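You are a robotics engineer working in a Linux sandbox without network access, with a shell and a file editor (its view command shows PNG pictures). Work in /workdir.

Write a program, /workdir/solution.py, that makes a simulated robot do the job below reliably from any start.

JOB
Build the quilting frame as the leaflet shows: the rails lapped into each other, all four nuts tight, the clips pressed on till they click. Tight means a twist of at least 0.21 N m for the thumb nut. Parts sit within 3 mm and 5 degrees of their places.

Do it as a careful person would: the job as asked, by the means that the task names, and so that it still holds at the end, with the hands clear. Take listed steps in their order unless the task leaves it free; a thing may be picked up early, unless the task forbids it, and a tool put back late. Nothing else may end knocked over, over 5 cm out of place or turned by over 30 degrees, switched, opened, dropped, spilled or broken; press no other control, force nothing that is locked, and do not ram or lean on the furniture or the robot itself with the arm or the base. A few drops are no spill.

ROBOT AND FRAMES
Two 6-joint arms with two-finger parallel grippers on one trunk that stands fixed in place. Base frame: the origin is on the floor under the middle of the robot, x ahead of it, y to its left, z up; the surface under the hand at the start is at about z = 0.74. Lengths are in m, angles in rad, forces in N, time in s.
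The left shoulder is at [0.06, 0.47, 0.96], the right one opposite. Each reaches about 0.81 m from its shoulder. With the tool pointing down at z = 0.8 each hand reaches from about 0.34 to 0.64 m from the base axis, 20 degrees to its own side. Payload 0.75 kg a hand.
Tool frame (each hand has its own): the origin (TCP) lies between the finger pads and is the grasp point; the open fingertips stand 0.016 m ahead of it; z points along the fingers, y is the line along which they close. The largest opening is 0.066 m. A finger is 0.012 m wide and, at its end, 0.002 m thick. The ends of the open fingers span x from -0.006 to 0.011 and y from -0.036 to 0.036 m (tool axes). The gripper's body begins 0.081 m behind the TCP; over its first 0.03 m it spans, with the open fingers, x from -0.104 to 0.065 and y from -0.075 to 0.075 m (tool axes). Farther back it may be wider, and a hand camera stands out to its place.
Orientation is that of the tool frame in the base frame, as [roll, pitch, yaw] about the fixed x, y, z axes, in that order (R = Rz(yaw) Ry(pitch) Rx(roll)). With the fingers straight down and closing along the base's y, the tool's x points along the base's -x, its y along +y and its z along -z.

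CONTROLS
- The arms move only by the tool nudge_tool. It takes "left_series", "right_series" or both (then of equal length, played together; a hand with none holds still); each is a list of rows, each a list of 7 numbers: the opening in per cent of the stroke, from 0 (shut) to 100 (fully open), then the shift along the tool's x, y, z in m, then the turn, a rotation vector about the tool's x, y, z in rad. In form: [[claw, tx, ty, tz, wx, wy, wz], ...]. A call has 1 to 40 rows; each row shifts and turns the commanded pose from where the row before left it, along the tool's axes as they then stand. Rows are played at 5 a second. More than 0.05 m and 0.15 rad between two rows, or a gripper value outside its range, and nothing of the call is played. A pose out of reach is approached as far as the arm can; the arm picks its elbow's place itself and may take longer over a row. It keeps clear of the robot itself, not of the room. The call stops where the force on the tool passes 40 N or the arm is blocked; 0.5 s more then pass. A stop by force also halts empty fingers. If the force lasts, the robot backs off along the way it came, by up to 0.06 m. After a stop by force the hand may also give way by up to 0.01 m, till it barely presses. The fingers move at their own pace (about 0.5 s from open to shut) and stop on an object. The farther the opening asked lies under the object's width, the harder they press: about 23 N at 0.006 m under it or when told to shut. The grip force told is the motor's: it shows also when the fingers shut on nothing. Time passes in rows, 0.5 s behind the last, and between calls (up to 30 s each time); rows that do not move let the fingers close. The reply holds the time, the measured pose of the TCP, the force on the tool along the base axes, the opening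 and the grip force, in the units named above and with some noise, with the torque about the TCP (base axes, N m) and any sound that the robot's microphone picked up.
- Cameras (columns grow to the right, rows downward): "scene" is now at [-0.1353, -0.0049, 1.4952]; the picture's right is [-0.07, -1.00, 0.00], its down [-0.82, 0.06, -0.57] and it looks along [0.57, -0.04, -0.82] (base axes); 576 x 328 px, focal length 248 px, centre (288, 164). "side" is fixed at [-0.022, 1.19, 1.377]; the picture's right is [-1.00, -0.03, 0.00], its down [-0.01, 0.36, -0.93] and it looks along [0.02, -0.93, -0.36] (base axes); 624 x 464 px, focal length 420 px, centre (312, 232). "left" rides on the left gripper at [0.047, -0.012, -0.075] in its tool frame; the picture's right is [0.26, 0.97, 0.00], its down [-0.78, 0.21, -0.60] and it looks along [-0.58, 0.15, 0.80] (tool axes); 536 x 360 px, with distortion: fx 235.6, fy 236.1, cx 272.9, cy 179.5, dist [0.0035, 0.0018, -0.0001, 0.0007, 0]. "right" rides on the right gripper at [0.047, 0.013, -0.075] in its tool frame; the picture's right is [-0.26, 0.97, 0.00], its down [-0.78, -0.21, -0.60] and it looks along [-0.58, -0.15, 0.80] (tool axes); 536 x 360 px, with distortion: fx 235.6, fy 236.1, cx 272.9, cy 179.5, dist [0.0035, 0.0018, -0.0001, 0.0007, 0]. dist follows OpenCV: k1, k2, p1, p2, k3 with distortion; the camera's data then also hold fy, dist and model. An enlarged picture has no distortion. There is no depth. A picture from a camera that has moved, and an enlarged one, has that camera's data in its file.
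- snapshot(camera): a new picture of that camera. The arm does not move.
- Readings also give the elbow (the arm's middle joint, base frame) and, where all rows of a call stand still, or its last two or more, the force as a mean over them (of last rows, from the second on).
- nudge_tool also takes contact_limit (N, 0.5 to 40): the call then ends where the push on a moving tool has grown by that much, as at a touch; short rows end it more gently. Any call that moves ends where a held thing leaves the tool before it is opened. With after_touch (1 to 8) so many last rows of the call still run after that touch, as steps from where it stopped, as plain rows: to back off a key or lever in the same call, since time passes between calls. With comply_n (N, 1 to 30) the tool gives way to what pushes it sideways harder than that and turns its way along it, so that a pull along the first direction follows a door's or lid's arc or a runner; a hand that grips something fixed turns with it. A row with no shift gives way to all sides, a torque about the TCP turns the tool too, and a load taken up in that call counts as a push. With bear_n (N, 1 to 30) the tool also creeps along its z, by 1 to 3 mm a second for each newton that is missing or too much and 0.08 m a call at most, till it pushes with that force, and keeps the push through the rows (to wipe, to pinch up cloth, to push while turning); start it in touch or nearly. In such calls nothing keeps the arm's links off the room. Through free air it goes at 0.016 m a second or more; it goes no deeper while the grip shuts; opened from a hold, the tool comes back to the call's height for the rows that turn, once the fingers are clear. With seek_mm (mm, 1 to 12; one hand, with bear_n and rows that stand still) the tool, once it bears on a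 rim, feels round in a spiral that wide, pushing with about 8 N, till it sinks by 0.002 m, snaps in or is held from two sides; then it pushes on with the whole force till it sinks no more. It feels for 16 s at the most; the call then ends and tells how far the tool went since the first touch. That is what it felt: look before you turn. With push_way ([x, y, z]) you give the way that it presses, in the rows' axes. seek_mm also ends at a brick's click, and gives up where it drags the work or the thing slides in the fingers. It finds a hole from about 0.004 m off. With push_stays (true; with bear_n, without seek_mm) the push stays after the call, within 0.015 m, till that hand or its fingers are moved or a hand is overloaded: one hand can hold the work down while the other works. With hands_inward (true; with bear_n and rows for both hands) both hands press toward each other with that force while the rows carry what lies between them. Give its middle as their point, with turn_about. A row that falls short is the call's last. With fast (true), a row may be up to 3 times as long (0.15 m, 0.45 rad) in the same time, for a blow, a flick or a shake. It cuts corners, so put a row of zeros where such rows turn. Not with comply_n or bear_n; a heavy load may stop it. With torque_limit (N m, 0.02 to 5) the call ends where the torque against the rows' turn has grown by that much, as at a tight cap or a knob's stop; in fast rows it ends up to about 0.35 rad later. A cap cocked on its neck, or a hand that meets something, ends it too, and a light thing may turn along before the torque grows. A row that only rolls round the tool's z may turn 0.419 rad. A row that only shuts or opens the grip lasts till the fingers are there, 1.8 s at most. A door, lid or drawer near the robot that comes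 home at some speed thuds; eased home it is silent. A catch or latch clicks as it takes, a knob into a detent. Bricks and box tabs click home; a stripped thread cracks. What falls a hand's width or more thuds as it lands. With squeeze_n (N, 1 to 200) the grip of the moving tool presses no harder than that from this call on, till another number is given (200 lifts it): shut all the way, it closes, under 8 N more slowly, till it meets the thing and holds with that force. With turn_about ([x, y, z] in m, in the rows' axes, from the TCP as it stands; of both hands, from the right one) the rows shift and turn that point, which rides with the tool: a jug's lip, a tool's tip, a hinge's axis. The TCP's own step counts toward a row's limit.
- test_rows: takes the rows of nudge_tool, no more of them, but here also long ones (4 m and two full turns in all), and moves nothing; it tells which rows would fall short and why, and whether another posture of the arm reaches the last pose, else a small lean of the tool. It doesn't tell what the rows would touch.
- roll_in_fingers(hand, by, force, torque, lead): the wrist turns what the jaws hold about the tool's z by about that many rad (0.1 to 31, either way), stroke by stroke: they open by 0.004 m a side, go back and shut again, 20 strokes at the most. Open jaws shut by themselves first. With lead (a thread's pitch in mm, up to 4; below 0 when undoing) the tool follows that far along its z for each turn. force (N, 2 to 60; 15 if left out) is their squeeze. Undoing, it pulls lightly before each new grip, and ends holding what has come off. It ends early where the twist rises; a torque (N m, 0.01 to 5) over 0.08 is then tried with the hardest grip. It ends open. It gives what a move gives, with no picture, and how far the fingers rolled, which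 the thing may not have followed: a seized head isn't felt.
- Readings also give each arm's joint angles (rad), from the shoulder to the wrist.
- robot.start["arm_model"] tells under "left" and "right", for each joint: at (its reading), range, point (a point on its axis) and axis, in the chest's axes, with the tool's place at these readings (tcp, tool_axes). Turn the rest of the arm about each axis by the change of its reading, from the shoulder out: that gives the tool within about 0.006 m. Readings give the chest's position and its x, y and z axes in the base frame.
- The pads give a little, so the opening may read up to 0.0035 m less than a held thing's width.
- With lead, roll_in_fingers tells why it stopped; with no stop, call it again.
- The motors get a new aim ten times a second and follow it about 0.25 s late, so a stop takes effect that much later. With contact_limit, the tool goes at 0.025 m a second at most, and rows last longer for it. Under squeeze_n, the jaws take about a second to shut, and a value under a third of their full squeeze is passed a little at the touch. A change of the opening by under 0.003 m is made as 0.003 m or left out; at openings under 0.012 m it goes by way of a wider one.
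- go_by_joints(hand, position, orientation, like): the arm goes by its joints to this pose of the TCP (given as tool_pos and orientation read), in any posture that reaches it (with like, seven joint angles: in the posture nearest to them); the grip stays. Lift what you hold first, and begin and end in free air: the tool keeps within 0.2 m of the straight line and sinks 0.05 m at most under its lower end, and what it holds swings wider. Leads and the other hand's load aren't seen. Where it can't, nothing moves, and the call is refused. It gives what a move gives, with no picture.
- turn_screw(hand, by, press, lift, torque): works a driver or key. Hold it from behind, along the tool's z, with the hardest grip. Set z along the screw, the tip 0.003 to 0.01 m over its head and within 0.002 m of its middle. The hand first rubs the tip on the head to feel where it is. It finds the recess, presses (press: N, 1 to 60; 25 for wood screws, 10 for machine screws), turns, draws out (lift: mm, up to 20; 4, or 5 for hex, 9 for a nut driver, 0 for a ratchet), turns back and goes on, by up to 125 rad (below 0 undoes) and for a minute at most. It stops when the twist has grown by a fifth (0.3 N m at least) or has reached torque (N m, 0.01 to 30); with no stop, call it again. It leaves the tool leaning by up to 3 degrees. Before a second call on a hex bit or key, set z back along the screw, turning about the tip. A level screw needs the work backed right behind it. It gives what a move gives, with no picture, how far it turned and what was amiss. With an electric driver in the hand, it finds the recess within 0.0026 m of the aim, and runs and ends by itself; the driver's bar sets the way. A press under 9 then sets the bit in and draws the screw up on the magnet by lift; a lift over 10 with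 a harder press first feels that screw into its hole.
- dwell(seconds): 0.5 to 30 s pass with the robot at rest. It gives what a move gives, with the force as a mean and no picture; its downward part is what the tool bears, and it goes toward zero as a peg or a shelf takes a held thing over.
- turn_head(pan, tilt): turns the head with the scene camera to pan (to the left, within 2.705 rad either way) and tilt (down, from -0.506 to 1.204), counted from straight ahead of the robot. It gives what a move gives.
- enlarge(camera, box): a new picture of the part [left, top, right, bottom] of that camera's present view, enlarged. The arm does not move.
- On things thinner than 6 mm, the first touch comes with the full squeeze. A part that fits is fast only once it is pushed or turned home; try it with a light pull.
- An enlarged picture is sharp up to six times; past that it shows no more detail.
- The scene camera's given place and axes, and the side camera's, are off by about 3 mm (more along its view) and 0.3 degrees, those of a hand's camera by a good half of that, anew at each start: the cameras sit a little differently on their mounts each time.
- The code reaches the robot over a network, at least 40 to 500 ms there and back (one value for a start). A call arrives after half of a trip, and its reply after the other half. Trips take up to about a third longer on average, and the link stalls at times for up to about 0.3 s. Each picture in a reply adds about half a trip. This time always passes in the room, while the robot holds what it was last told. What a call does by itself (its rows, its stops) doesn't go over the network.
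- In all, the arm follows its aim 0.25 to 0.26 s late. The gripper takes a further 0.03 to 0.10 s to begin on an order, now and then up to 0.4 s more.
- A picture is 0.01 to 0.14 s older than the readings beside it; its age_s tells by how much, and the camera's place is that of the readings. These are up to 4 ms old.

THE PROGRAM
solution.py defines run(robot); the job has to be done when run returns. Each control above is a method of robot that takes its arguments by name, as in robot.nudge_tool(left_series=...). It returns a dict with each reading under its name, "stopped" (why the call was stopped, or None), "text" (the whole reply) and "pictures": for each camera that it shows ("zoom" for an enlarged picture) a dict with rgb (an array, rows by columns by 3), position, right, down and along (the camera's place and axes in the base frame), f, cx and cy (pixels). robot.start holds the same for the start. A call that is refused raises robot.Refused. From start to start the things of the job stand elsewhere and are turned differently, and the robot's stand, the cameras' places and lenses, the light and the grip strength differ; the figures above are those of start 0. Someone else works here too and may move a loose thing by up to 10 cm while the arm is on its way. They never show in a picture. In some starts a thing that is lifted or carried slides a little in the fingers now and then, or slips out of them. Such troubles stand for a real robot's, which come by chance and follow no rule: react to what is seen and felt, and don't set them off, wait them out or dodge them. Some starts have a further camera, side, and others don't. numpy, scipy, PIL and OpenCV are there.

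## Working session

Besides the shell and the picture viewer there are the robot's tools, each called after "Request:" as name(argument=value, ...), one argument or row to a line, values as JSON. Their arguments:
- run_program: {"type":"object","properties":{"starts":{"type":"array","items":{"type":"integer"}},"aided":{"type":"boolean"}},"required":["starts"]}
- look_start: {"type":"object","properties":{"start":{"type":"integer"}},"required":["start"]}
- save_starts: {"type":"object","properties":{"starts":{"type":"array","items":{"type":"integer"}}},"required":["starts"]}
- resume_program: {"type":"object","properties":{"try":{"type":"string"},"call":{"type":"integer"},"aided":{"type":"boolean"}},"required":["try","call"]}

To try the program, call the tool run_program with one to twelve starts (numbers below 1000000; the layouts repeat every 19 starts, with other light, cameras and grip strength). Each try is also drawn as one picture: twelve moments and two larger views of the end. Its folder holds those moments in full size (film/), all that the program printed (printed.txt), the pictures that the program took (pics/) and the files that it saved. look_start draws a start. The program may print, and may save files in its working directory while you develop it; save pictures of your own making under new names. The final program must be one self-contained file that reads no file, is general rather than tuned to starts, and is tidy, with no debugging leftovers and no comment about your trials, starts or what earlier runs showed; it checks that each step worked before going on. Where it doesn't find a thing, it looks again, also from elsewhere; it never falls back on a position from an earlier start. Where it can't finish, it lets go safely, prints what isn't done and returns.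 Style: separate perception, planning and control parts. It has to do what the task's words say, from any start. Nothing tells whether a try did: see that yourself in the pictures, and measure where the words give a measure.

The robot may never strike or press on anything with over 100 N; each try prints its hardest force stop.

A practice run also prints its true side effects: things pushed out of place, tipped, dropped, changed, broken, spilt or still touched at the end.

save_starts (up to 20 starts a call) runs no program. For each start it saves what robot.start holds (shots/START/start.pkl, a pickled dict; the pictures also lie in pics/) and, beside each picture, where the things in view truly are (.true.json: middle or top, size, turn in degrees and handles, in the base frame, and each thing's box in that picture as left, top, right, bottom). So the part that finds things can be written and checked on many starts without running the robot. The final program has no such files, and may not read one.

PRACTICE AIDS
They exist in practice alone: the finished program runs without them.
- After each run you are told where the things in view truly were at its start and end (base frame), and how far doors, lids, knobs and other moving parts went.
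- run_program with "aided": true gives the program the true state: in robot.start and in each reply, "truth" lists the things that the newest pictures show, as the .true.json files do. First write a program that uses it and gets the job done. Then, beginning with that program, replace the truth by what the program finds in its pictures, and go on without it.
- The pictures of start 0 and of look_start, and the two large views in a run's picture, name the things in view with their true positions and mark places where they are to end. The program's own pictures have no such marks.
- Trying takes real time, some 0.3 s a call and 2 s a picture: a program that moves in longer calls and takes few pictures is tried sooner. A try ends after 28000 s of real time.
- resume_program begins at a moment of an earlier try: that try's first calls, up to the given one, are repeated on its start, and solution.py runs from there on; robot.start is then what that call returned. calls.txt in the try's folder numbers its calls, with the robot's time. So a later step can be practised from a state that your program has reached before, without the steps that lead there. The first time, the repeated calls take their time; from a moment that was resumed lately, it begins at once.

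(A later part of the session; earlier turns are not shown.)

```bash
cd /workdir && cat src/50_plan.py
```

```text
# ======================================================================================
# Planning
# ======================================================================================

class Seat:
    """A part's place on the base.

    Its gates are the heights above it at which the part has to fit over something; put on loosely, it stays `rise` above it.
    It is pressed on with up to `push` newtons.
    """

    def __init__(self, kind, at, gates, yaw=0, rise=0, push=0):
        self.kind, self.place = kind, pose(np.multiply(at, MM), rotation(Z * yaw * DEG))
        self.gates, self.entry, self.rise = np.multiply(gates, MM), gates[0] * MM, rise * MM
        self.push, self.body, self.clicked, self.done = push, None, False, False

    def perches(self):
        """The poses in which its part may have come to rest, also with one end higher than the other."""
        rises = list(dict.fromkeys([self.rise, 0, self.rise / 2, *self.gates[::-1]]))
        if self.kind.round:
            return [shifted(self.place, Z * rise) for rise in rises]
        length = size(self.kind.marks[0] - self.kind.marks[1])
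        return [shifted(self.place @ pose(axes=rotation(Y * (a - b) / length)), Z * (a + b) / 2)
                for a, b in itertools.product(rises, repeat=2)]


def leaflet():
    """The seats, step by step."""
    return [[Seat(LEG, (x, y, 20), (94, 76)) for x, y in CORNERS],
            [Seat(LONG_RAIL, (0, y, 80), (34, 16)) for y in (-75, 75)],
            [Seat(SHORT_RAIL, (x, 0, 80), (26, 16, 8), 90) for x in (-110, 110)],
            [Seat(WASHER, (x, y, 96), (18,)) for x, y in CORNERS],
            [Seat(NUT, (x, y, 101), (13,), rise=7.5) for x, y in CORNERS],
            [Seat(CLIP, (x, y, 82), (14,), yaw, 3, 30) for x, y, yaw in ((0, 75, 0), (0, -75, 0), (110, 0, 90), (-110, 0, 90))]]


def grip_pose(point, depth, tilt, facing=0):
    """The tool's pose with a point so deep inside its pads' lowest edge, leaning with the camera underneath."""
    axes = rotation(Z * facing) @ rotation(Y * (np.pi - tilt))
    on_pads = [2.5 * MM + max(0, 5 * MM - depth) * np.clip(tilt / (25 * DEG), -1, 1), 0, 0.016 - depth]
    return pose(point - axes @ on_pads, axes)


class Grips:
    """Ways to hold a thing: the tool's poses in its axes, for each of its symmetries, and their costs.

    A spot is a point and its depth in the pads, in mm, a cost, and the thing's axis along which the fingers close.
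    """

    def __init__(self, symmetries, spots, tilts=(-25, -12, 0, 10, 20, 28, 35, 41, 46, 51, 56)):
        self.poses = symmetries[:, None] @ np.array([
            pose(np.multiply(point, MM), rotation(swing(Y, axis))) @ grip_pose(0 * X, depth * MM, tilt * DEG)
            for point, depth, _, axis in spots for tilt in tilts])
        self.costs = np.repeat([spot[2] for spot in spots], len(tilts))


GRIPS = {LEG: Grips(LEG.symmetries, [((0, 0, 53), 7, 0, Y)]),
         LONG_RAIL: Grips(LONG_RAIL.symmetries, [((x, 0, 9.5), 6.5, (x / 50) ** 2, Y) for x in (-50, -25, 0, 25, 50)]),
         SHORT_RAIL: Grips(SHORT_RAIL.symmetries, [((x, 0, 9.5), 6.5, (x / 36) ** 2, Y) for x in (-36, -18, 0, 18, 36)]),
         WASHER: Grips(WASHER.symmetries, [((0, 0, 2.5), 4, 0, Y), ((0, 0, 3), 2, 0.5, Y)]),
         NUT: Grips(NUT.symmetries, [((0, 0, 10.5), 4.5, 0, Y)]),
         CLIP: Grips(CLIP.symmetries, [((0, 0, 11), 6, 0, Y)]),
         BASE: Grips(NUT.symmetries, [((0, 0, 55), 14, 0, Y)])}
RAIL_SPOTS = [((0, 0, 8), 5, 0, Y), ((0, 0, 8), 3, 0, Z), ((0, 0, 8), 3, 0, -Z)]
ALL_ROUND = {kind: Grips(CLIP.symmetries, spots, range(0, 360, 15)) for kind, spots in {
    LEG: [((0, 0, 8), 6, 0, Y), ((0, 0, 52), 6, 0, Y), ((0, 0, 30), 7, 3, Z), ((0, 0, 30), 7, 3, -Z)],
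    LONG_RAIL: RAIL_SPOTS,
    SHORT_RAIL: RAIL_SPOTS,
    WASHER: [((0, 0, 2.5), 3, 0, Y)],
    NUT: [((0, 0, 9), 5, 0, Y)],
    CLIP: [((0, 0, 8.5), 5, 0, Y), ((0, -11, 13), 5, 0.5, X), ((0, 11, 13), 5, 0.5, X)]}.items()}
FINGER_ROOM = 0.014


def span(kind, hold=pose()):
    """The width of a thing between the fingers; the base is held by a stud."""
    return 0.008 if kind is BASE else kind.extent[np.argmax(np.abs(hold[:3, 1]))]


def leaning(tools):
    return 0.4 * np.arccos(np.clip(-tools[..., 2, 2], -1, 1)) ** 2


def hand_cloud(opening):
    """Points on the hand, and the room that each should have."""
    sections = np.array([[(-2, 0, 16), (7.5, 0, 16), (7.5, 3.5, 16), (-2, 3.5, 16)],
                         [(-25, 6, -46), (27, 6, -46), (24, 30, -46), (-20, 30, -46)]]) * MM
    finger = np.vstack([sections[0] + share * (sections[1] - sections[0]) for share in (0, 0.1, 0.25, 0.42, 0.6, 0.8, 1)])
    points = on_fingers(finger, opening)
    for block in Hand.HOUSING:
        lines = [np.linspace(a, b, 2 + int((b - a) / step)) for a, b, step in zip(block.low, block.high, (0.022, 0.022, 1))]
        points.append(np.stack(np.meshgrid(*lines), -1).reshape(-1, 3))
    points = np.vstack(points)
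    return points, np.interp(-points[:, 2], [-0.016, 0.07], [0.004, 0.014])


def room(points, things, within=0.02):
    """How far each point is from the nearest of some things, as far as that lies within a bound."""
    free = np.full(points.shape[:-1], within)
    for thing in things:
        T = thing.pose()
        solids = thing.kind.solids if thing.kind not in KIT else [thing.kind.hull]
        low, high = thing.kind.bounds(T)
        near = points[..., 2] < high[2] + within
        near[near] = np.all((points[near, :2] > low[:2] - within) & (points[near, :2] < high[:2] + within), axis=-1)
        if near.any():
            local = apply(inverse(T), points[near])
            free[near] = np.min([free[near], *(solid.distance(local) for solid in solids)], axis=0)
    return free


def apply_all(poses, points):
    return points @ np.swapaxes(poses[..., :3, :3], -1, -2) + poses[..., None, :3, 3]


class Planner:
    """Chooses hands, grips, places and paths. The lower a cost, the better; an infinite one can't be done."""

    CLEAR_HEIGHT = 0.88
    APPROACH = 0.085

    def __init__(self, scene, hands):
        self.scene, self.hands, self.failures = scene, hands, []

    def strain(self, hand, tools):
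        """The cost of postures in which the arm moves inexactly."""
        kinematics = hand.kinematics
        q = kinematics.solve(tools)
        elbow, wrist = q[..., 2] - kinematics.lean, q[..., 4]
        cost = ((1 - elbow).clip(0) / 0.38) ** 3 + ((0.6 - wrist).clip(0) / 0.3) ** 2 + 0.03 * q[..., 5] ** 2
        return np.where((kinematics.slack(q) > 0.05) & (elbow > 0.4), cost, np.inf), q

    def crowding(self, tools, opening, body):
        """The cost of coming near the table or other things than the body that is handled."""
        cloud, wanted = hand_cloud(opening)
        points = apply_all(tools, cloud)
        raised = points + Z * np.interp(wanted, [0.004, 0.008], [0.003, 0])[:, None]    # fingertips may skim a top
        free = np.minimum(room(raised, [thing for thing in self.scene.things() if thing is not body]), raised[..., 2] - TABLE)
        lack = (1 - free / wanted).max(axis=-1).clip(0)
        return np.where((wanted - free).max(axis=-1) < 0.011, 5 * lack ** 2, np.inf)

    def handling(self, hand, tools, body, rise, thorough=True):
        """The cost of taking or leaving a body with the tool at these poses, with the ways in and out."""
        cost, q = self.strain(hand, tools)
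        able = np.isfinite(cost) & (tools[..., 2, 2] < -0.2)
        if not thorough or not able.any():
            return np.where(able, cost + leaning(tools), np.inf)
        tools, q, worst = tools[able], q[able], cost[able]
        behind = [tools @ pose(-Z * self.APPROACH * share) for share in (0.4, 1)]
        for other, weight in zip([pose(Z * rise) @ tools, *behind], (1, 0.5, 0.3)):
            strain, posture = self.strain(hand, other)
            worst = np.maximum(worst, np.where(np.abs(posture - q).max(axis=-1) < 1, weight * strain, np.inf))
        worst += np.max([self.crowding(T, span(body.kind) + FINGER_ROOM, body) for T in (tools, behind[0])], axis=0)
        for T in self.failures:
            same_place = np.linalg.norm(tools[:, :3, 3] - T[:3, 3], axis=1) < 0.025
            worst += same_place * np.exp(2 * (np.sum(tools[:, :3, :3] * T[:3, :3], axis=(1, 2)) - 3))
        cost[able], cost[~able] = worst + leaning(tools), np.inf
        return cost

    def holds(self, body, grips, places, rise, thorough=True):
        """For each place, hand and grip the least cost of handling the body there, and the symmetry that gives it."""
        tools = places[..., None, None, :, :] @ grips.poses
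        costs = np.stack([self.handling(hand, tools, body, rise, thorough) for hand in self.hands], -3)
        return costs.min(axis=-2) + grips.costs / 2, costs.argmin(axis=-2)

    def rough_holds(self, body, grips, places):
        """For each of many places the costs of all holds, regardless of what is in the way."""
        costs = [self.holds(body, grips, places[k:k + 30], 0, False)[0] for k in range(0, len(places), 30)]
        return np.vstack(costs).reshape(len(places), -1)

    def best_hold(self, body):
        """The hand and the tool's pose, in a body's axes, with which it is best reached where it is."""
        costs, symmetries = self.holds(body, GRIPS[body.kind], body.pose(), 0.05)
        hand, grip = best = np.unravel_index(np.argmin(costs), costs.shape)
        if costs[best] == np.inf:
            raise Trouble(f"the {body.kind.name} is out of reach")
        return self.hands[hand], GRIPS[body.kind].poses[symmetries[best], grip]

    def nearest_hand(self, point):
        return min(self.hands, key=lambda hand: size(hand.kinematics.shoulder - point))

    def stations(self, body):
        """Free places on which a body stands firmly, and their costs."""
        kind, base, rails = body.kind, self.scene.base.pose(), self.scene.mounted(LONG_RAIL, SHORT_RAIL)
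        steps = np.arange(-20, 21)
        spots = apply(base, np.stack(np.meshgrid(steps * STUDS[0, 0] / 4, steps * STUDS[0, 1] / 3, 0), -1).reshape(-1, 3))
        spots = spots[self.scene.on_table(spots, 0.04) & (spots[:, 0] < 0.62) & (np.abs(spots[:, 1]) < 0.33)]
        yaws = heading(base[:3, 0]) + np.arange(0, 1 if kind.round else 180, 15) * DEG
        places = np.array([pose(spot, rotation(Z * yaw)) for spot in spots for yaw in yaws])
        foot = np.unique(kind.cloud(0.003 + kind.extent[0] / 40) * [1, 1, 0], axis=0)
        sole = np.min([solid.distance(foot + Z * MM) for solid in kind.solids], axis=0) < 0.1 * MM
        quarters = np.all(foot[:, None, :2] * np.sign(CORNERS) > 0.12 * kind.extent[:2], axis=2)
        points = apply_all(places, foot)
        places[:, 2, 3] = self.scene.levels(points, rails, 0.008).max(axis=1)
        borne = sole & (self.scene.levels(points, rails, -0.003) > places[:, 2, 3:] - 2 * MM)
        things = [thing for thing in self.scene.things() if thing is not body]
        free = room(apply_all(places, foot + Z * 0.02), things).min(axis=1)
        good = (borne @ quarters).all(axis=1) & (free > 0.008) & self.scene.on_table(points, -0.03).all(axis=1)
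        if not good.any():
            raise Trouble(f"there is no room to put the {kind.name} down")
        return places[good], (2.5 + 30 * (0.02 - free) + 1 - borne.sum(axis=1) / sole.sum())[good]

    def turning_stations(self, body):
        """Stations at which a body lies in any rest, or leans so little that it tips upright, and their costs."""
        kind, random = body.kind, np.random.default_rng(len(self.failures))
        leans = {NUT: [25 * Y], CLIP: [35 * X, 38 * Y], LONG_RAIL: [42 * X], SHORT_RAIL: [42 * X]}.get(kind, [])
        attitudes = [(R, 0) for R in kind.rests] + [(rotation(side * lean * DEG), 1) for lean in leans for side in (-1, 1)]
        places, fees = self.stations(body)
        fees += 20 * (0.08 - room(places[:, :3, 3] + Z * 0.09, [self.scene.base, *self.scene.mounted(*KIT)], 0.08))
        fees += self.rough_holds(body, GRIPS[kind], places).min(axis=1)
        chosen = random.choice(np.argsort(fees)[:1 + len(fees) // 2], 200)
        spins = random.uniform(0, 2 * np.pi, 200) if kind.round else random.integers(2, size=200) * np.pi
        return (np.array([kind.resting(T[:3, 3], heading(T[:3, 0]) + spin, R)
                          for T, spin in zip(places[chosen], spins) for R, _ in attitudes]),
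                np.array([fee + extra for fee in fees[chosen] for _, extra in attitudes]))

    def route(self, body, seat, direct=False):
        """The cheapest way of a loose body to a seat, if need be by stations, where hand and grip may change.

        Gives its cost and its first stage: the hand, the tool's pose in the body's axes, and the station if any.
        """
        kind, goal, rise = body.kind, shifted(self.scene.base.pose() @ seat.place, Z * 0.004)[None], seat.entry + 0.015
        stage = self.first_stage(body, GRIPS[kind], goal, np.zeros(1), np.ones(1, bool), rise)
        if direct or stage[0] < 3.5:
            return stage
        if kind.upright(body.pose()):
            places, fees = self.stations(body)
            fees = np.append(0, fees)
            stage = self.first_stage(body, GRIPS[kind], np.vstack([goal, places]), fees, fees == 0, rise)
            if stage[0] < 12:
                return stage
        places, fees = self.turning_stations(body)
        return min(stage, self.first_stage(body, ALL_ROUND[kind], places, fees, kind.upright(places), 0.04), key=first)

    def candidates(self, seat):
        """The loose parts that suit a seat: first any that lie in the way on the base, then the easiest."""
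        def rank(body):
            return room(body.middle()[None], [self.scene.base], 0.04)[0] > 0.035, self.route(body, seat, True)[0]

        return sorted(self.scene.loose(seat.kind), key=rank)

    def ease(self, seat):
        return -min([self.route(body, seat, True)[0] for body in self.scene.loose(seat.kind)], default=0)

    def first_stage(self, body, grips, places, fees, goals, rise):
        """Finds the cheapest chain of up to three places that ends at a goal; they are checked only as they are chosen."""
        start, symmetries = self.holds(body, grips, body.pose(), 0.04)
        costs, checked = self.rough_holds(body, grips, places), np.zeros(len(places), bool)
        while True:
            onward = [np.where(goals, fees, np.inf)]
            for _ in range(2):
                onward.append(fees + np.where(goals, 0, (costs + (costs + onward[-1][:, None]).min(axis=0)).min(axis=1)))
            chain = []
            while len(chain) < 3 and not goals[chain].any():
                taking = costs[chain[-1]] if chain else start.ravel()
                chain.append(np.argmin((taking + costs).min(axis=1) + onward[2 - len(chain)]))
            totals = start + costs[chain[0]].reshape(start.shape) + onward[2][chain[0]]
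            if checked[chain].all() or totals.min() == np.inf:
                hand, grip = best = np.unravel_index(np.argmin(totals), totals.shape)
                station = places[chain[0]] if fees[chain[0]] else None
                return totals[best], self.hands[hand], grips.poses[symmetries[best], grip], station
            for k in chain:
                costs[k], checked[k] = self.holds(body, grips, places[k], rise if goals[k] else 0.04)[0].ravel(), True

    def placing(self, hand, body, places, rise, fees=0):
        """The best of some places for a held body, turned as suits the arm."""
        poses = np.reshape(places, (-1, 1, 4, 4)) @ body.kind.symmetries
        costs = np.reshape(fees, (-1, 1)) + np.vstack([
            self.handling(hand, pose(Z * 0.004) @ poses[k:k + 30] @ inverse(body.local()), body, rise)
            for k in range(0, len(poses), 30)])
        if not np.isfinite(costs).any():
            raise Trouble(f"the {body.kind.name} can't be put down as it is held")
        return poses[np.unravel_index(np.argmin(costs), costs.shape)]

    def stroke(self, nut):
        """The hand and the tool's poses, in a nut's axes, for the best clockwise stroke."""
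        grips, best = GRIPS[NUT], (-np.inf, None, None)
        spins = np.array([pose(axes=rotation(-Z * angle * DEG)) for angle in np.arange(0, 360, 7.5)])
        for hand, grip in itertools.product(self.hands, grips.poses[0]):
            tools = nut.pose() @ spins @ grip
            costs, q = self.handling(hand, tools, nut, 0.01) + leaning(tools), hand.kinematics.solve(tools)
            costs[np.abs(q - np.roll(q, 1, 0)).max(axis=1) > 0.5] = np.inf
            for begin, count in itertools.product(np.flatnonzero(np.isfinite(costs)), (5, 7, 9, 13, 17, 25)):
                arc = (begin + np.arange(count)) % len(spins)
                best = max(best, (1.5 * np.log(count) - costs[arc].max(), hand, spins[arc] @ grip), key=first)
        if best[1] is None:
            raise Trouble("no hand can turn the nut")
        return best[1:]

    def remoteness(self, places):
        """The cost of building with the base at these poses: small parts come from the right, rails from the left."""
        def stretch(hand, points, lean=0.0):
            return ((np.linalg.norm((points - hand.kinematics.shoulder)[..., :2], axis=-1) - lean - 0.49).clip(0) / 0.055) ** 3

        studs = apply_all(places, STUDS)
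        middles, ways = (studs + np.roll(studs, 1, -2)) / 2, unit(studs - np.roll(studs, 1, -2))
        (left_clip, left_rail), (right_clip, right_rail) = [
            [np.minimum(stretch(hand, middles + lean * ways), stretch(hand, middles - lean * ways)) for lean in (0.11, 0.15)]
            for hand in self.hands]
        return np.sum(2 * stretch(self.hands[1], studs, 0.14) + np.minimum(right_clip, left_clip + 4)
                      + np.minimum(left_rail, right_rail + 2), axis=-1)

    def work_place(self, first_heading):
        """A place within better reach to which the base can be slid, turned but little from how it first stood; or None."""
        T = self.scene.base.pose()
        grid = np.meshgrid(np.arange(-0.2, 0.04, 0.008), np.arange(-0.1, 0.1, 0.008), np.arange(-24, 25, 3) * DEG)
        steps = np.vstack([np.zeros(3), np.stack(grid, -1).reshape(-1, 3)])

        def slid(share, chosen):
            places = np.tile(T, (len(chosen), 1, 1))
            places[:, :3, :3] = Rotation.from_rotvec(share * steps[chosen] * Z).as_matrix() @ T[:3, :3]
            places[:, :2, 3] += share * steps[chosen, :2]
            return places

        ends = slid(1, np.arange(len(steps)))
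        overhang = (max(self.scene.table[0, 0] + 0.015, 0.255) - apply_all(ends, STUDS)[..., 0]).clip(0)
        turn = wrap(heading(T[:3, 0]) + steps[:, 2] - first_heading)
        costs = self.remoteness(ends) + np.sum((overhang / 0.018) ** 3, axis=1) + 8 * np.linalg.norm(steps * [1, 1, 0.2], axis=1)
        for clip in self.scene.loose(CLIP):     # the fingers' rack needs room beside it
            rack = apply(clip.pose(), np.linspace(-0.075 * Y, 0.075 * Y, 7))
            gaps = np.linalg.norm((apply_all(ends, STUDS)[:, :, None] - rack)[..., :2], axis=-1).min(axis=(1, 2))
            costs += ((0.055 - gaps).clip(0) / 0.01) ** 2
        better = np.flatnonzero((costs < costs[0] - 3) & (np.abs(turn) < 23 * DEG))
        things = self.scene.trays + self.scene.loose() + [self.scene.easel, self.scene.platform]
        rim = np.unique(BASE.cloud(0.02) * [1, 1, 0], axis=0)
        rim = rim[(np.abs(rim[:, :2]) > BASE.extent[:2] / 2 - MM).any(axis=1)] + Z * 0.004
        present = room(apply(T, rim), things).min()
        for share in np.linspace(1, 0.1, 10):
            free = room(apply_all(slid(share, better), rim), things).min(axis=1)
            better = better[free > min(0.01, present - 2 * MM + 0.02 * share)]
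        return ends[better[np.argmin(costs[better])]] if len(better) else None

    def stud_holds(self, goal):
        """For each hand the tool's pose, in the base's axes, at one of the two nearest studs."""
        base, grips = self.scene.base, GRIPS[BASE]
        near = sorted(STUDS * [1, 1, 0], key=lambda stud: apply(base.pose(), stud)[0])[:2]
        near.sort(key=lambda stud: -apply(base.pose(), stud)[1])
        chosen = []
        for hand, stud, other in zip(self.hands, near, near[::-1]):
            holds = pose(stud) @ grips.poses
            costs = sum(self.handling(hand, tools, base, 0.07) + self.crowding(tools, 0.05, None) + leaning(tools)
                        for tools in (base.pose() @ holds, goal @ holds))
            inward = (apply_all(holds, hand_cloud(0.05)[0]) - stud) @ unit(other - stud)
            costs[inward.max(axis=-1) > size(other - stud) / 2 - 0.008] = np.inf
            if not np.isfinite(costs).any():
                raise Trouble("the base's studs can't be gripped")
            chosen.append(holds[np.unravel_index(np.argmin(costs), costs.shape)])
        return chosen

    def lookout(self, hand):
        """The pose in which an idle hand waits, with its camera on the work."""
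        side = np.sign(hand.kinematics.shoulder[1])
        return grip_pose(np.array([0.43, 0.55 * side, 1.0]), 0, 55 * DEG, -83 * DEG * side)

    def vantages(self, hand, target, distance=0.31):
        """Poses of the tool from which its camera sees a point, each from another side."""
        outward, found = heading(target - hand.kinematics.shoulder), []
        for facing, tilt in np.array([(0, -10), (40, 10), (-40, 0), (0, 20), (70, -20), (-70, -20)]) * DEG:
            T = grip_pose(target, 0, tilt, outward + facing)
            T = shifted(T, target - apply(T @ hand.mount, Z * distance))
            if self.strain(hand, T)[0] < 1:
                found.append(T)
        return found

    def path(self, hand, start, goal, load=None):
        """Postures from start to goal, with the shoulder raised as far as hand and load need to clear everything."""
        cloud = hand_cloud(0.066)[0]
        cloud = cloud if load is None else np.vstack([cloud, apply(load.local(), load.kind.cloud(0.03))])
        shares = np.linspace(0, 1, 25)
        postures, lifts = start + shares[:, None] * (goal - start), np.zeros(len(shares))
        for k, q in enumerate(postures):
            while lifts[k] < 0.7:
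                points = apply(hand.kinematics.forward(q - lifts[k] * np.eye(6)[1]), cloud)
                easel = room(points, [self.scene.easel] if self.scene.easel else [], 0.03).min()
                if points[:, 2].min() > self.CLEAR_HEIGHT and easel > 0.02:
                    break
                lifts[k] += 0.02
        postures[:, 1] -= ndimage.uniform_filter1d(ndimage.maximum_filter1d(lifts, 5), 5)
        postures = np.vstack([start, postures, goal])
        lengths = np.append(0, np.cumsum(np.linalg.norm(np.diff(postures, axis=0) * [1, 1.2, 0.7, 0.45, 0.45, 0.45], axis=1)))
        eased = (1 - np.cos(np.linspace(0, np.pi, 4 + int(lengths[-1] / 0.05))[1:])) / 2
        return np.transpose([np.interp(eased * lengths[-1], lengths, joint) for joint in postures.T])
```

```bash
cd /workdir && cat src/40_scene.py src/42_world.py src/60_arm.py
```

```text
class Cameras:
    """Takes pictures of places in the room."""

    def __init__(self, robot, belief):
        self.robot, self.head = robot, Head(belief)
        self.hands = {name: Hand(belief, name, robot.start) for name in ("left", "right")}
        self.lenses = dict(robot.start["pictures"])

    def aim_head(self, point):
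        way = np.subtract(point, self.lenses["scene"]["position"])
        self.robot.turn_head(pan=float(heading(way)), tilt=float(np.arctan2(-way[2], size(way[:2]))))
        self.whole(self.head)

    def whole(self, owner):
        picture = self.lenses[owner.name] = self.robot.snapshot(camera=owner.name)["pictures"][owner.name]
        owner.read_picture(picture)
        return View(picture, owner, list(self.hands.values()))

    def close_up(self, owner, points, margin):
        """An enlarged picture that holds the points with a margin, in m."""
        lens, points = View(self.lenses[owner.name], owner), np.atleast_2d(points)
        pixels, border = lens.project(points), margin * lens.focal / np.maximum(lens.depth(points), 0.03)[:, None]
        low, high = (pixels - border).min(0).clip(0, lens.shape), (pixels + border).max(0).clip(0, lens.shape)
        half = lens.shape / 2 * np.clip(((high - low) / lens.shape).max(), 1 / 6, 0.98)
        centre = np.clip((low + high) / 2, half, lens.shape - half)
        picture = self.robot.enlarge(camera=owner.name, box=[*(centre - half).tolist(), *(centre + half).tolist()])
        owner.read_picture(picture["pictures"]["zoom"])
        return View(picture["pictures"]["zoom"], owner, list(self.hands.values()))

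    def overview(self):
        """Overlapping pictures of all of the table that the arms can reach."""
        rows = [((0.19, 0.5), (-0.72, -0.24, 0.2, 0.66)), ((0.48, 0.86), (-0.72, -0.24, 0.2, 0.66))]
        return [self.close_up(self.head, [(x, y, TABLE) for x in xs for y in pair], 0.02)
                for xs, ys in rows for pair in zip(ys, ys[1:])]


class Scene:
    """All that is known of the table and the things on it."""

    def __init__(self):
        self.belief = Belief()
        self.base = Body(self.belief, BASE)
        self.parts = [Body(self.belief, kind) for kind, count in KIT.items() for _ in range(count)]
        self.platform = Fixture(PLATFORM, pose((0.08, 0, TABLE)))
        self.table, self.trays, self.easel, self.phantoms = None, [], None, []

    def known(self):
        return [body for body in [self.base, *self.parts] if body.known and (self.base.known or body.parent is not self.base)]

    def loose(self, kind=None):
        return [body for body in self.parts if body.known and body.parent is None and kind in (None, body.kind)]

    def mounted(self, *kinds):
        return [body for body in self.parts if body.known and body.parent is self.base and body.kind in kinds]

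    def things(self):
        return [*self.known(), *self.trays, self.platform, self.easel]

    def on_table(self, points, margin):
        return np.all((points[..., :2] > self.table[0] + margin) & (points[..., :2] < self.table[1] - margin), axis=-1)

    def levels(self, points, more=(), margin=0.0):
        """The height of the table, a tray, the base plate or a further thing under each point, or within a margin of it."""
        levels = np.full(points.shape[:-1], TABLE)
        for thing in [*self.trays, *[self.base] * self.base.known, *more]:
            top, T = thing.kind.solids[0], thing.pose()
            inside = np.all(np.abs(apply(inverse(T), points)[..., :2]) < top.high[:2] + margin, axis=-1)
            levels[inside] = T[2, 3] + top.high[2]
        return levels

    def lay(self, body, T, shift, turn, eye=None):
        """Notes that a body lies loose within mm and degrees of a pose, or of where that pose shows from an eye."""
        middle = apply(T, body.kind.middle)
        way = Z if eye is None else (eye - middle) / (eye - middle)[2]
        bottom = middle[2] - np.abs(T[2, :3]) @ body.kind.extent / 2
        points = apply(T, body.kind.cloud()) + way * (TABLE + 0.008 - bottom)
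        levels = [TABLE] if body is self.base else [self.levels(points, margin=margin) for margin in (-0.004, 0.004)]
        low, high = np.min(levels), np.max(levels)
        level, rise, tip = (high, 0.5, 0.3) if high == low else (0.3 * low + 0.7 * high, 4, 8)
        if body.kind is WASHER and eye is not None:     # it may sit on a peg's collar
            level, rise = level + 0.006, 3
        tips = tip * np.minimum(1, 0.04 / (np.abs(T[[1, 0], :3]) @ body.kind.extent))
        body.put(shifted(T, way * (level - bottom)), doubt([shift, shift, rise], [*tips, turn]))

    def fit(self, view, bodies=None):
        """Fits the known things, or some of them, to a picture; gives the evidence."""
        view.locate()
        bodies = bodies or self.known()
        others = [body for body in self.known() if body not in bodies]
        return fit_view(self.belief, view, bodies, others, isinstance(view.owner, Hand)) if bodies else Evidence()

    def fit_all(self, views):
        evidence = Evidence()
        for view in views:
            evidence.add(self.fit(view))
        return evidence

    def find_among(self, body, parent, poses, sigmas, views):
        """Gives a body the one of some poses on a parent that the pictures bear out best; tells whether they do."""
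        before, trials = self.belief.save(), []
        for T in poses:
            self.belief.restore(before)
            body.put(parent.pose() @ T, sigmas, parent)
            trials.append((self.fit_all(views).share(body), body.anchor, self.belief.save()))
            if trials[-1][0] > 0.8:
                break
        share, body.anchor, after = max(trials, key=first)
        self.belief.restore(after)
        return share > 0.55

    def track(self, view, watched):
        """Like fit, but a watched body that isn't where it should be is sought in ever wider surroundings."""
        before = self.belief.save()
        evidence, after = self.fit(view), self.belief.save()
        for body, scale in itertools.product(watched, (1, 3)):
            if evidence.share(body, 1) < 0.7:
                self.belief.restore(before)
                body.loosen(scale * body.freedom())
                loosened, trial = self.belief.save(), self.fit(view)
                if trial.share(body) > max(0.55, evidence.share(body) + 0.15) and trial.amount(body) > 6 + 2 * scale:
                    evidence, before, after = trial, loosened, self.belief.save()
        self.belief.restore(after)
        return evidence

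    def find_furniture(self, overview):
        bare = ndimage.binary_opening(overview.shares["table"] > 0.5, np.ones((7, 7))) & ~overview.cover(self.platform)
        if not bare.any():
            raise Trouble("the table isn't seen")
        self.table = np.percentile(overview.ground[bare, :2], [0.3, 99.7], axis=0) + [[-0.008], [0.008]]
        overview.erase(~self.on_table(overview.ground, 0.01))
        furniture = [Fixture(EASEL, overview.find_easel())]
        for kind in (PARTS_TRAY, RAIL_TRAY):
            overview.erase(overview.cover(furniture[-1]))
            places = overview.find(kind, kind.rests, 2)
            if not places:
                raise Trouble(f"the {kind.name} isn't seen")
            T = places[0][0][1]
            furniture.append(Fixture(kind, pose(T[:3, 3], rotation(Z * wrap(heading(T[:3, 0]), np.pi)))))
        self.easel, *self.trays = furniture

    def survey(self, views):
        """Checks the base and the loose things against pictures from one place, and looks in them for missing ones."""
        fresh = self.easel is None
        if fresh:
            self.find_furniture(Overview(views))
        self.base.loosen(self.base.freedom() / 3)
        evidence = self.fit_all(views)
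        for body in self.loose():
            if evidence.share(body, 1) < 0.55:
                body.lose()
        self.base.known = evidence.share(self.base) > 0.65
        self.search(views, fallen=not fresh)

    def search(self, views, fallen=True):
        """Looks for the missing things in pictures from one place."""
        overview = Overview(views)
        overview.erase(~self.on_table(overview.ground, 0.005) | overview.cover(self.easel))
        for kind in [BASE, *KIT]:
            missing = [body for body in [self.base, *self.parts] if body.kind is kind and not body.known]
            if missing:
                for body in self.known() * (kind is not BASE):
                    overview.erase(overview.cover(body), ["plate"] if body is self.base else None)
                places = overview.find(kind, kind.rests if fallen else kind.rests[:1], 2 * len(missing) + 4)
                for needed, poses in itertools.product((0.8, 0.55), places):
                    if missing and self.confirm(missing[-1], poses, views, needed):
                        missing.pop().doubtful = fallen

    def reconsider(self, body, whole, close_up):
        """Weighs a loose body's rests anew by two pictures from one place; tells whether they show it."""
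        overview = Overview([whole])
        cell = overview.cell(body.middle()).round().astype(int)
        body.known = False
        seen = self.confirm(body, overview.poses_at(body.kind, body.kind.rests, cell), [close_up], 0.5)
        body.known = True
        return seen

    def confirm(self, body, poses, views, needed):
        """Gives a missing body the one of these poses that the picture's edges bear out best, if any."""
        score, T = max(poses, key=first)
        middle = apply(T, body.kind.middle)
        view = max(views, key=lambda v: np.minimum(v.project(middle), v.shape - v.project(middle)).min())
        refuted = sum(kind is body.kind and size((point - middle)[:2]) < 0.015 for kind, point in self.phantoms)
        if score < 0.25 or refuted > 1 or any(other.covers(view.eye, middle) for other in self.loose()):
            return False
        before, former, trials = self.belief.save(), body.anchor, []
        for score, T in poses:
            self.belief.restore(before)
            T = max(T @ body.kind.symmetries, key=lambda S: S[:3, 0] @ former[:3, 0]) if body is self.base else T
            self.lay(body, T, 3, 6 * min(1, 0.08 / body.kind.extent[0]), view.eye)
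            share = self.fit(view, [body, *(part for part in self.known() if part.parent is body)]).share(body)
            trials.append((share + 0.3 * score + 0.03 * (T[2, 2] > 0.9), share, body.anchor, self.belief.save()))
        ratings = body.ratings + np.array(list(map(first, trials))) * np.sqrt(view.focal[0] / view.depth(middle))
        _, share, anchor, after = trials[np.argmax(ratings)]
        body.known = share > needed
        body.anchor, body.ratings = (anchor, ratings) if body.known else (former, body.ratings)
        self.belief.restore(after if body.known else before)
        return body.known


# ======================================================================================
# Control
# ======================================================================================

class Arm:
    """Moves one hand, making up for the sag and the friction of its joints."""

    STROKE = 0.066

    def __init__(self, robot, hand):
        self.robot, self.hand, self.name, self.kinematics = robot, hand, hand.name, hand.kinematics
        self.aim, self.lead, self.trim = hand.q, np.zeros(6), np.zeros(6)
        self.command, self.opening, self.reply = self.kinematics.forward(hand.q), self.STROKE, robot.start
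        self.clicked = False

    def read(self, reply):
        self.reply = reply
        self.hand.read(reply)
        self.clicked |= bool(re.search("heard:.*(snap|click)", reply["text"]))

    def empty(self):
        return self.hand.width < 0.004

    def felt(self, reading):
        return np.array(self.reply[f"{self.name}_{reading}"])

    def lag(self, q):
        """By how much the command has to lead a posture, given which way each joint moved last."""
        weight = 0.03 * size((self.kinematics.forward(q)[:3, 3] - self.kinematics.shoulder)[:2])
        friction = np.array([0.0025, min(weight, 0.017), 0.006, 0.002, 0.002, 0.002])
        return np.array([0, 0.002 - weight, -0.013, 0, 0, 0]) + self.lead * friction + self.trim

    def restart(self):
        """Gives the robot an absolute pose, so that the commanded one is known again."""
        q, self.trim = self.hand.q, np.zeros(6)
        self.aim, self.command = q, self.kinematics.forward(q + self.lag(q))
        self.hand.read(self.robot.go_by_joints(
            hand=self.name, position=self.command[:3, 3].tolist(), like=list(self.reply[self.name + "_joint angles"]),
            orientation=Rotation.from_matrix(self.command[:3, :3]).as_euler("xyz").tolist()))

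    def rows(self, poses):
        """The rows that command these poses."""
        rows = []
        for T in poses:
            step, start = difference(T, self.command), self.command
            count = 1 + int(max(size(step[:3]) / 0.048, size(step[3:]) / 0.145))
            for k in range(count):
                between = moved(start, step * (k + 1) / count)
                rows.append([100 * self.opening / self.STROKE, *difference(inverse(self.command) @ between, pose()).tolist()])
                self.command = between
        return rows

    def leading(self, postures):
        """The poses to command for the arm to pass through these postures."""
        poses = []
        for q in postures:
            lead, self.lead = self.lead, np.clip(self.lead + (q - self.aim) / 0.001, -1, 1)
            if not poses and np.abs(self.lead - lead)[1:3].max() > 1:
                poses.append(self.kinematics.forward(self.aim + self.lag(self.aim)))
            poses.append(self.kinematics.forward(q + self.lag(q)))
            self.aim = q
        return poses

    def straight(self, T, step):
        """The postures on the straight way to a true pose."""
        start = self.kinematics.forward(self.aim)
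        way = difference(self.kinematics.forward(self.hand.posture(T)), start)
        count = 1 + int(max(size(way[:3]) / step, size(way[3:]) / 0.12))
        return [self.kinematics.solve(moved(start, way * (k + 1) / count)) for k in range(count)]

    def follow(self, postures, **options):
        if self.kinematics.slack(np.array(postures)).min() < min(-0.09, self.kinematics.slack(self.aim) - 0.05):
            raise Trouble("the way leads past a joint's end")
        return play({self: self.rows(self.leading(postures))}, **options)

    def line(self, T, step=0.02, **options):
        return self.follow(self.straight(T, step), **options)

    def settle(self, T, points, tolerance, tries=8):
        """Brings points of the tool to where they lie with the tool at T; gives the greatest miss."""
        goal = self.hand.posture(T)
        for k in range(tries + 1):
            miss = np.linalg.norm((apply(T, points) - apply(self.hand.pose(), points)) * [1, 1, 0.5], axis=-1).max()
            if k == tries or miss < tolerance * (1 + 0.1 * k):
                return miss
            self.trim = np.clip(self.trim + 0.5 * (self.aim - self.hand.q), -0.025, 0.025)
            self.aim = self.hand.q
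            self.follow([goal])

    def seek(self):
        """Feels round for the way down."""
        if play({self: self.rows([self.command] * 2)}, bear_n=6, seek_mm=6, push_way=(-self.hand.pose()[2, :3]).tolist()):
            self.restart()

    def press(self, T, force):
        """Presses straight down ever harder, keeping the tool over a pose, up to a force or a click; then lets up."""
        idle = self.felt("force")
        for _ in range(30):
            step = 0.6 * difference(T, self.hand.pose())
            if self.clicked or self.felt("force")[2] > force or step[2] > 0.003:
                break
            step[:3] = *(step[:3] + 0.25 * MM * (self.felt("force") - idle))[:2], -0.0025
            if not play({self: self.rows([moved(self.command, step)])}):
                break
        self.restart()

    def twist(self, point):
        """The torque on the tool about the upright through a point."""
        return (self.felt("torque") + np.cross(self.hand.pose()[:3, 3] - point, self.felt("force")))[2]

    def grip(self, opening):
        self.opening = opening
        play({self: self.rows([self.command] * 2)})
        return self.hand.width


def play(series, **options):
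    """Plays the rows of one arm or both; tells whether all were played."""
    length = max(map(len, series.values()))
    series = {arm: [[rows[0][0], 0, 0, 0, 0, 0, 0]] * (length - len(rows)) + rows for arm, rows in series.items()}
    for k in range(0, length, 40):
        reply = first(list(series)).robot.nudge_tool(
            **{arm.name + "_series": rows[k:k + 40] for arm, rows in series.items()}, **options)
        for arm in series:
            arm.read(reply)
        if reply["stopped"]:
            for arm in series:
                arm.restart()
            return False
    return True
```

```bash
cd /workdir && cat dev/tracer.py dev/drops.py tools/tr.sh
```

```text
"""dev harness: text trace, overlays, checkpoints for resume"""
import os,sys,json,glob,resource
from dbg import *
from core import *
import core
np.set_printoptions(precision=1,suppress=True,linewidth=250)
class Tap(Spy):
    n=0; t=0; last=None
    def __getattr__(s,name):
        f=getattr(s._r,name)
        def g(**kw):
            r=f(**kw); s.n+=1; s.truth=r.get('truth') or s.truth; s.t=r.get('time_s',s.t)
            if name in('nudge_tool','roll_in_fingers'):
                s.last=r; e=[l for l in extra(r) if l.strip() and 'so far' not in l]; h='left' if 'left_series' in kw or kw.get('hand')=='left' else 'right'
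                CALLS.write(f"{s.n} {s.t:.0f} {h[0]} rows{len(kw.get(h+'_series',[]))} { {k:v for k,v in kw.items() if 'series' not in k} or ''} p{r[h+'_tool_pos']} F{r[h+'_force']} T{r[h+'_torque']} w{r[h+'_grip_width']} g{r[h+'_gripper_force']} {e or ''}\n"); CALLS.flush()
                if e: say('!',[l[:75] for l in e],r[h+'_force'])
            return r
        return g
D=[0]; R=None; B=None
def say(*a): LOG.write(f'{R.n:4d} {R.t:4.0f} '+' '*D[0]+' '.join(str(x) for x in a)+'\n'); LOG.flush()
def nm(x):
    if isinstance(x,Body): return x.kind.name+str(x.index[0]//6)
    if isinstance(x,Seat): return f'{x.kind.name}@{(x.place[:2,3]*1000).round()}'
    if isinstance(x,Hand): return x.name
    if isinstance(x,(float,np.floating)): return '%.4g'%x
    if isinstance(x,(bool,np.bool_,str,int)): return str(x)
    return ''
def spy(cls,name,after=None,before=True):
    f=getattr(cls,name,None)
    if f is None: return
    def g(s,*a,**k):
        if before: say(name,*map(nm,a),safe(before,s,*a) if callable(before) else '')
        D[0]+=1
        try: r=f(s,*a,**k)
        except Exception as e:
            if not hasattr(e,'told'): e.told=1; say('TROUBLE',e if isinstance(e,Trouble) else traceback.format_exc(limit=-4))
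            raise
        finally: D[0]-=1
        if after: say(name+':',safe(after,s,r,*a))
        return r
    setattr(cls,name,g)
def truth(b):
    l=[t for t in R.truth or [] if KINDS.get(t['name']) is b.kind]
    if not l: return ''
    t=min(l,key=lambda t:size(t['centre']-b.middle()))
    return '' if size(t['centre']-b.middle())>.03 else f"true-belief {(apply(true_pose(t),b.kind.middle)-b.middle())*1000} z{t['foot_top_z'][0]} tilt{t['tilt']} yaw{t['yaw']}"
def brief(ev,only=None): return ' '.join('%s%d'%(b.kind.name[:2],min(9,ev.found[b]/ev.sought[b]*10)) for b in ev.sought)
def keep(view): safe(lambda:cv2.imwrite(f'ov/{R.n:04d}{view.owner.name[0]}.jpg',overlay(view,1)[...,::-1]))
def safe(f,*a):
    try: return f(*a)
    except Exception as e: return f'LOGBUG {e!r}'
def hook():
    tilt=lambda T:int(round(np.arctan2(-T[2,0],-T[2,2])/DEG))
    for n in 'survey look_round draw_base_near set_down bring_over put_on recover tighten hunt press_home wiggle fetch'.split(): spy(Builder,n)
    spy(Builder,'examine',lambda s,r,b:f'{b.middle()*1000} up {b.pose()[2,:3]} {truth(b)}')
    spy(Scene,'reconsider',lambda s,r,b,w,c:f'{r} up {b.pose()[2,:3]} {b.ratings} {(lambda x:(s.fit(c,[b]),s.belief.restore(x)))(s.belief.save()) and ""}',False)
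    spy(Scene,'find_among',lambda s,r,b,*a:f'{r} {FA} {FA.clear() or ""}',False)
    FA=[]; fa=Scene.fit_all
    def fit_all(s,views):
        r=fa(s,views); f=sys._getframe(1)
        if f.f_code.co_name=='find_among': FA.append(round(float(r.share(f.f_locals['body'])),2))
        return r
    Scene.fit_all=fit_all
    spy(Builder,'approach',None,lambda s,b,h:f'{s.arm.name} tilt {tilt(h)} at {b.middle()*1000} up {b.pose()[:3,2]*57}')
    spy(Builder,'pick',lambda s,r,b,hand,h:f'in hand {difference(b.local()@pose(b.kind.middle),inverse(h)@pose(b.kind.middle))*[1e3,1e3,1e3,57,57,57]}',False)
    of=Builder.offsets; seen=[0]
    def offsets(s,seat):
        r=of(s,seat)
        if seen[0]!=R.n: seen[0]=R.n; say('offsets',(r*1000).ravel(),'F',s.arm.reply[s.arm.name+'_force'] if s.arm else '')
        return r
    Builder.offsets=offsets
    spy(Builder,'inspect',lambda s,r,seat:f'{r*1e3:.1f} {truth(seat.body)}',False); spy(Builder,'twist',lambda s,r,b,arc:f'{r:.2f} {TW} arc {len(arc)} z {b.local()[2,3]*1e3-101:.1f} {truth(b)} {TW.clear() or ""}',False)
    TW=[]; tw=Arm.twist; Arm.twist=lambda s,p:(TW.append(round(float(tw(s,p)),2)),tw(s,p))[1]
    spy(Arm,'press',lambda s,r,*a:f'{r} F {s.reply[s.name+"_force"]}',False)
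    spy(Arm,'settle',lambda s,r,*a:'%.2f'%(r*1e3),False)
    spy(Scene,'survey',lambda s,r,*a:f'known {len(s.known())} base {s.base.middle()*1000} {heading(s.base.pose()[:3,0])/DEG:.1f} fallen {[nm(b) for b in s.known() if b.pose()[2,2]<.8]}',False)
    tr=Scene.track
    def track(s,view,watched):
        P=[b.local()@pose(b.kind.middle) for b in watched]; r=tr(s,view,watched); keep(view)
        say('look',brief(r),*[f'| {nm(b)} {difference(b.local()@pose(b.kind.middle),p)*[1e3,1e3,1e3,57,57,57]}' for b,p in zip(watched,P)]); return r
    Scene.track=track; ft=Scene.fit
    def fit(s,view,bodies=None):
        P=B.held and B.held.local(); r=ft(s,view,bodies)
        if sys._getframe(1).f_code.co_name not in('track','confirm') and not FA: keep(view); say('fit',view.owner.name,brief(r),difference(B.held.local(),P)*[1e3,1e3,1e3,57,57,57] if B.held in r.sought else '')
        return r
    Scene.fit=fit
    for n in('fill','tighten','recover','examine','inspect'):
        if not hasattr(Builder,n): continue
        def cp(s,*a,f=getattr(Builder,n),n=n):
            open(f'cp/{R.n}.pkl','wb').write(dumps(s)); n=='fill' and say('==',n,*map(nm,a),'rss',rss()); r=f(s,*a)
            return r
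        setattr(Builder,n,cp)
def main(body=None,resume=None):
    def run(robot):
        global R,B,LOG,CALLS
        for d in('ov','cp'): os.makedirs(d,exist_ok=True)
        R=Tap(robot); LOG=open('trace.txt','w'); CALLS=open('moves.txt','w'); hook()
        try:
            if resume:
                R.n=resume[1]; B=loads(open(f'/workdir/runs/{resume[0]}/cp/{resume[1]}.pkl','rb').read(),R)
                new=leaflet()
                for a,b in zip(sum(new,[]),sum(B.steps,[])): a.body,a.done,a.place=b.body,b.done,b.place
                B.steps=new; B.troubles=(Trouble,robot.Refused,ValueError)
            else: B=Builder(R)
            try: body(B,R) if body else (B.build(),print('BUILT'),say('BUILT'))
            except B.troubles as t: say('GIVE UP',t); B.give_up(t)
        except Exception: print(traceback.format_exc(limit=-3)); say(traceback.format_exc())
        open(f'cp/{R.n}.pkl','wb').write(dumps(B)); say('END cpu',int(time.process_time()),'rss',resource.getrusage(0).ru_maxrss//1000)
    return run
"""practice: let parts fall on purpose to exercise the recovery; only one nut is tightened"""
from tracer import *
import tracer
def body(B,R):
    n=int(os.getcwd().split('start')[-1]); rng=np.random.default_rng(n)
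    todo=[[LEG,NUT],[NUT,CLIP],[LEG,CLIP],[WASHER,CLIP],[SHORT_RAIL,NUT],[LEG,LONG_RAIL]][n%6]
    pick=Builder.pick
    def p(s,b,hand,hold):
        pick(s,b,hand,hold)
        if b.kind in todo:
            todo.remove(b.kind); big=b.kind.extent[0]>.1
            Ts=[turned(shifted(hand.pose(),Z*rng.uniform(.03,.06)),hand.pose()[:3,:3]@[rng.normal(0,.2 if big else .5),rng.normal(0,.1 if big or b.kind is LEG else .9),0]) for _ in range(40)]
            Ts=[T for T in Ts if s.planner.strain(hand,T)[0]<2 and np.abs(hand.kinematics.solve(T)-hand.q).max()<1.6 and s.planner.crowding(T[None],.066,b)[0]<.1]
            if Ts: s.move(max(Ts[:3],key=lambda T:size(difference(T,hand.pose())[3:])))
            tracer.say('DROP',nm(b)); s.arm.grip(.06); s.arm.grip(0); s.expect(True)
    Builder.pick=p
    tighten=Builder.tighten; count=[0]
    def t(s,seat):
        if not count[0]: tighten(s,seat); count[0]=1
    Builder.tighten=t
    B.persist(B.get_bearings); B.persist(B.bring_base_near,heading(B.base.pose()[:3,0])); bad=[]
    for step in B.steps:
        for seat in sorted(step,key=B.planner.ease):
            t0=R.t
            for a in range(5):
                try:
                    if a or B.held: B.recover()
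                    B.fill(seat); break
                except B.troubles as e:
                    tracer.say('CAUGHT',e)
                    if R.t-t0>350: break
            if not seat.done:
                bad.append(nm(seat))
                if seat.kind in (LEG,LONG_RAIL,SHORT_RAIL) or len(bad)>1: B.give_up(bad); return
                with contextlib.suppress(Trouble): B.recover()
                break
    B.park(); print('BUILT',bad); tracer.say('BUILT',bad)
#!/bin/bash
# short trace of the newest run (or $1)
d=$(ls -d /workdir/runs/${1}* | tail -1); echo $d; grep -v " look \| fit \|settle" $d/trace.txt | cut -c1-${W:-150}
```

```bash
cd /workdir && for n in 0 1 3 4 5 6 7 8 10 14 15 16; do echo "=== $n: $(tail -1 runs/031_start$n/trace.txt)"; grep -a "CAUGHT\|DROP\|BUILT\|LOGBUG" runs/031_start$n/trace.txt | cut -c1-130 | sed 's/  */ /g'; done
```

```text
=== 0: 1090 1544 END cpu 65 rss 201
 87 203 DROP leg5
 89 206 CAUGHT the leg has left the fingers
 585 878 DROP thumb nut16
 587 881 CAUGHT the thumb nut has left the fingers
1090 1544 BUILT []
=== 1: 1294 2192 END cpu 88 rss 210
 435 777 CAUGHT the fingers didn't close on the washer
 466 836 CAUGHT the fingers didn't close on the washer
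 700 1217 DROP thumb nut15
 702 1220 CAUGHT the thumb nut has left the fingers
1053 1828 CAUGHT the fingers don't get round the clip
1079 1867 DROP clip11
1081 1870 CAUGHT the clip has left the fingers
1294 2192 BUILT []
=== 3: 1147 1731 END cpu 82 rss 203
 416 687 DROP washer20
 418 689 CAUGHT the washer has left the fingers
 450 738 CAUGHT the fingers don't get round the washer
 899 1343 DROP clip11
 901 1346 CAUGHT the clip has left the fingers
1035 1534 CAUGHT the clip isn't seen where it should be
1147 1731 BUILT []
=== 4:  822 1485 END cpu 64 rss 202
 313 612 DROP short rail3
 315 615 CAUGHT the short rail has left the fingers
 577 1066 DROP thumb nut16
 579 1069 CAUGHT the thumb nut has left the fingers
 606 1121 CAUGHT the way leads past a joint's end
 629 1175 CAUGHT the thumb nut isn't seen where it should be
 642 1198 CAUGHT the thumb nut isn't seen where it should be
 655 1221 CAUGHT the thumb nut isn't seen where it should be
 822 1485 BUILT ['thumb nut@[110. 75.]']
=== 5:  309  511 END cpu 33 rss 208
 46 120 DROP leg8
 48 123 CAUGHT the leg has left the fingers
 184 292 CAUGHT the fingers don't get round the leg
 215 344 CAUGHT the fingers don't get round the leg
 244 396 CAUGHT the fingers don't get round the leg
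 269 440 CAUGHT the way leads past a joint's end
 299 498 CAUGHT the fingers don't get round the leg
=== 6: 1099 1868 END cpu 81 rss 212
 109 248 DROP leg6
 111 251 CAUGHT the leg has left the fingers
 602 1019 DROP thumb nut14
 604 1021 CAUGHT the thumb nut has left the fingers
 657 1113 CAUGHT the thumb nut has left the fingers
 858 1486 CAUGHT the fingers didn't close on the thumb nut
1099 1868 BUILT ['thumb nut@[-110. 75.]']
=== 7:  550 1109 END cpu 73 rss 213
 341 669 CAUGHT the short rail isn't seen at its place
 356 710 CAUGHT the short rail isn't seen from nearby
 373 748 CAUGHT the short rail isn't seen from nearby
 535 1081 CAUGHT the short rail doesn't go on
=== 8: 1270 1943 END cpu 87 rss 212
 84 203 DROP leg7
 86 207 CAUGHT the leg has left the fingers
 217 378 CAUGHT the fingers don't get round the leg
 995 1507 DROP clip9
 997 1509 CAUGHT the clip has left the fingers
1270 1943 BUILT []
=== 10: 1175 1849 END cpu 76 rss 209
 317 496 DROP short rail3
 319 499 CAUGHT the short rail has left the fingers
 594 902 DROP thumb nut14
 596 905 CAUGHT the thumb nut has left the fingers
 881 1388 CAUGHT the thumb nut isn't seen where it should be
 919 1463 CAUGHT the fingers don't get round the thumb nut
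 924 1472 CAUGHT the arm was stopped: stopped in row 13 (left hand): the arm was blocked (hand on something outside); the commande
 952 1522 CAUGHT the arm was stopped: stopped in row 2 (right hand): the force on the tool passed its limit at 49 N (the readings 
 971 1557 CAUGHT the arm was stopped: stopped in row 2 (right hand): the force on the tool passed its limit at 47 N (the readings 
1175 1849 BUILT ['thumb nut@[-110. 75.]']
=== 14: 1390 2006 END cpu 90 rss 205
 85 201 DROP leg6
 87 204 CAUGHT the leg has left the fingers
 243 404 CAUGHT the leg isn't seen where it should be
1058 1508 DROP clip10
1060 1510 CAUGHT the clip has left the fingers
1179 1675 CAUGHT the fingers didn't close on the clip
1267 1806 CAUGHT the fingers don't get round the clip
1390 2006 BUILT []
=== 15: 1408 2099 END cpu 113 rss 203
 408 650 CAUGHT the short rail has swung in the fingers
 542 913 DROP washer19
 544 916 CAUGHT the washer has left the fingers
1113 1636 DROP clip10
1115 1638 CAUGHT the clip has left the fingers
1250 1814 CAUGHT the clip isn't seen where it should be
1286 1879 CAUGHT the arm was stopped: stopped in row 3 (right hand): the force on the tool passed its limit at 70 N (the readings 
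1323 1947 CAUGHT the arm was stopped: stopped in row 4 (right hand): the force on the tool passed its limit at 49 N (the readings 
1360 2015 CAUGHT the arm was stopped: stopped in row 4 (right hand): the force on the tool passed its limit at 56 N (the readings 
1397 2084 CAUGHT the arm was stopped: stopped in row 4 (right hand): the force on the tool passed its limit at 52 N (the readings 
1408 2099 BUILT ['clip@[-110. 0.]']
=== 16: 1261 1894 END cpu 81 rss 205
 426 702 DROP short rail3
 428 705 CAUGHT the short rail has left the fingers
 716 1094 DROP thumb nut16
 718 1097 CAUGHT the thumb nut has left the fingers
1261 1894 BUILT []
```

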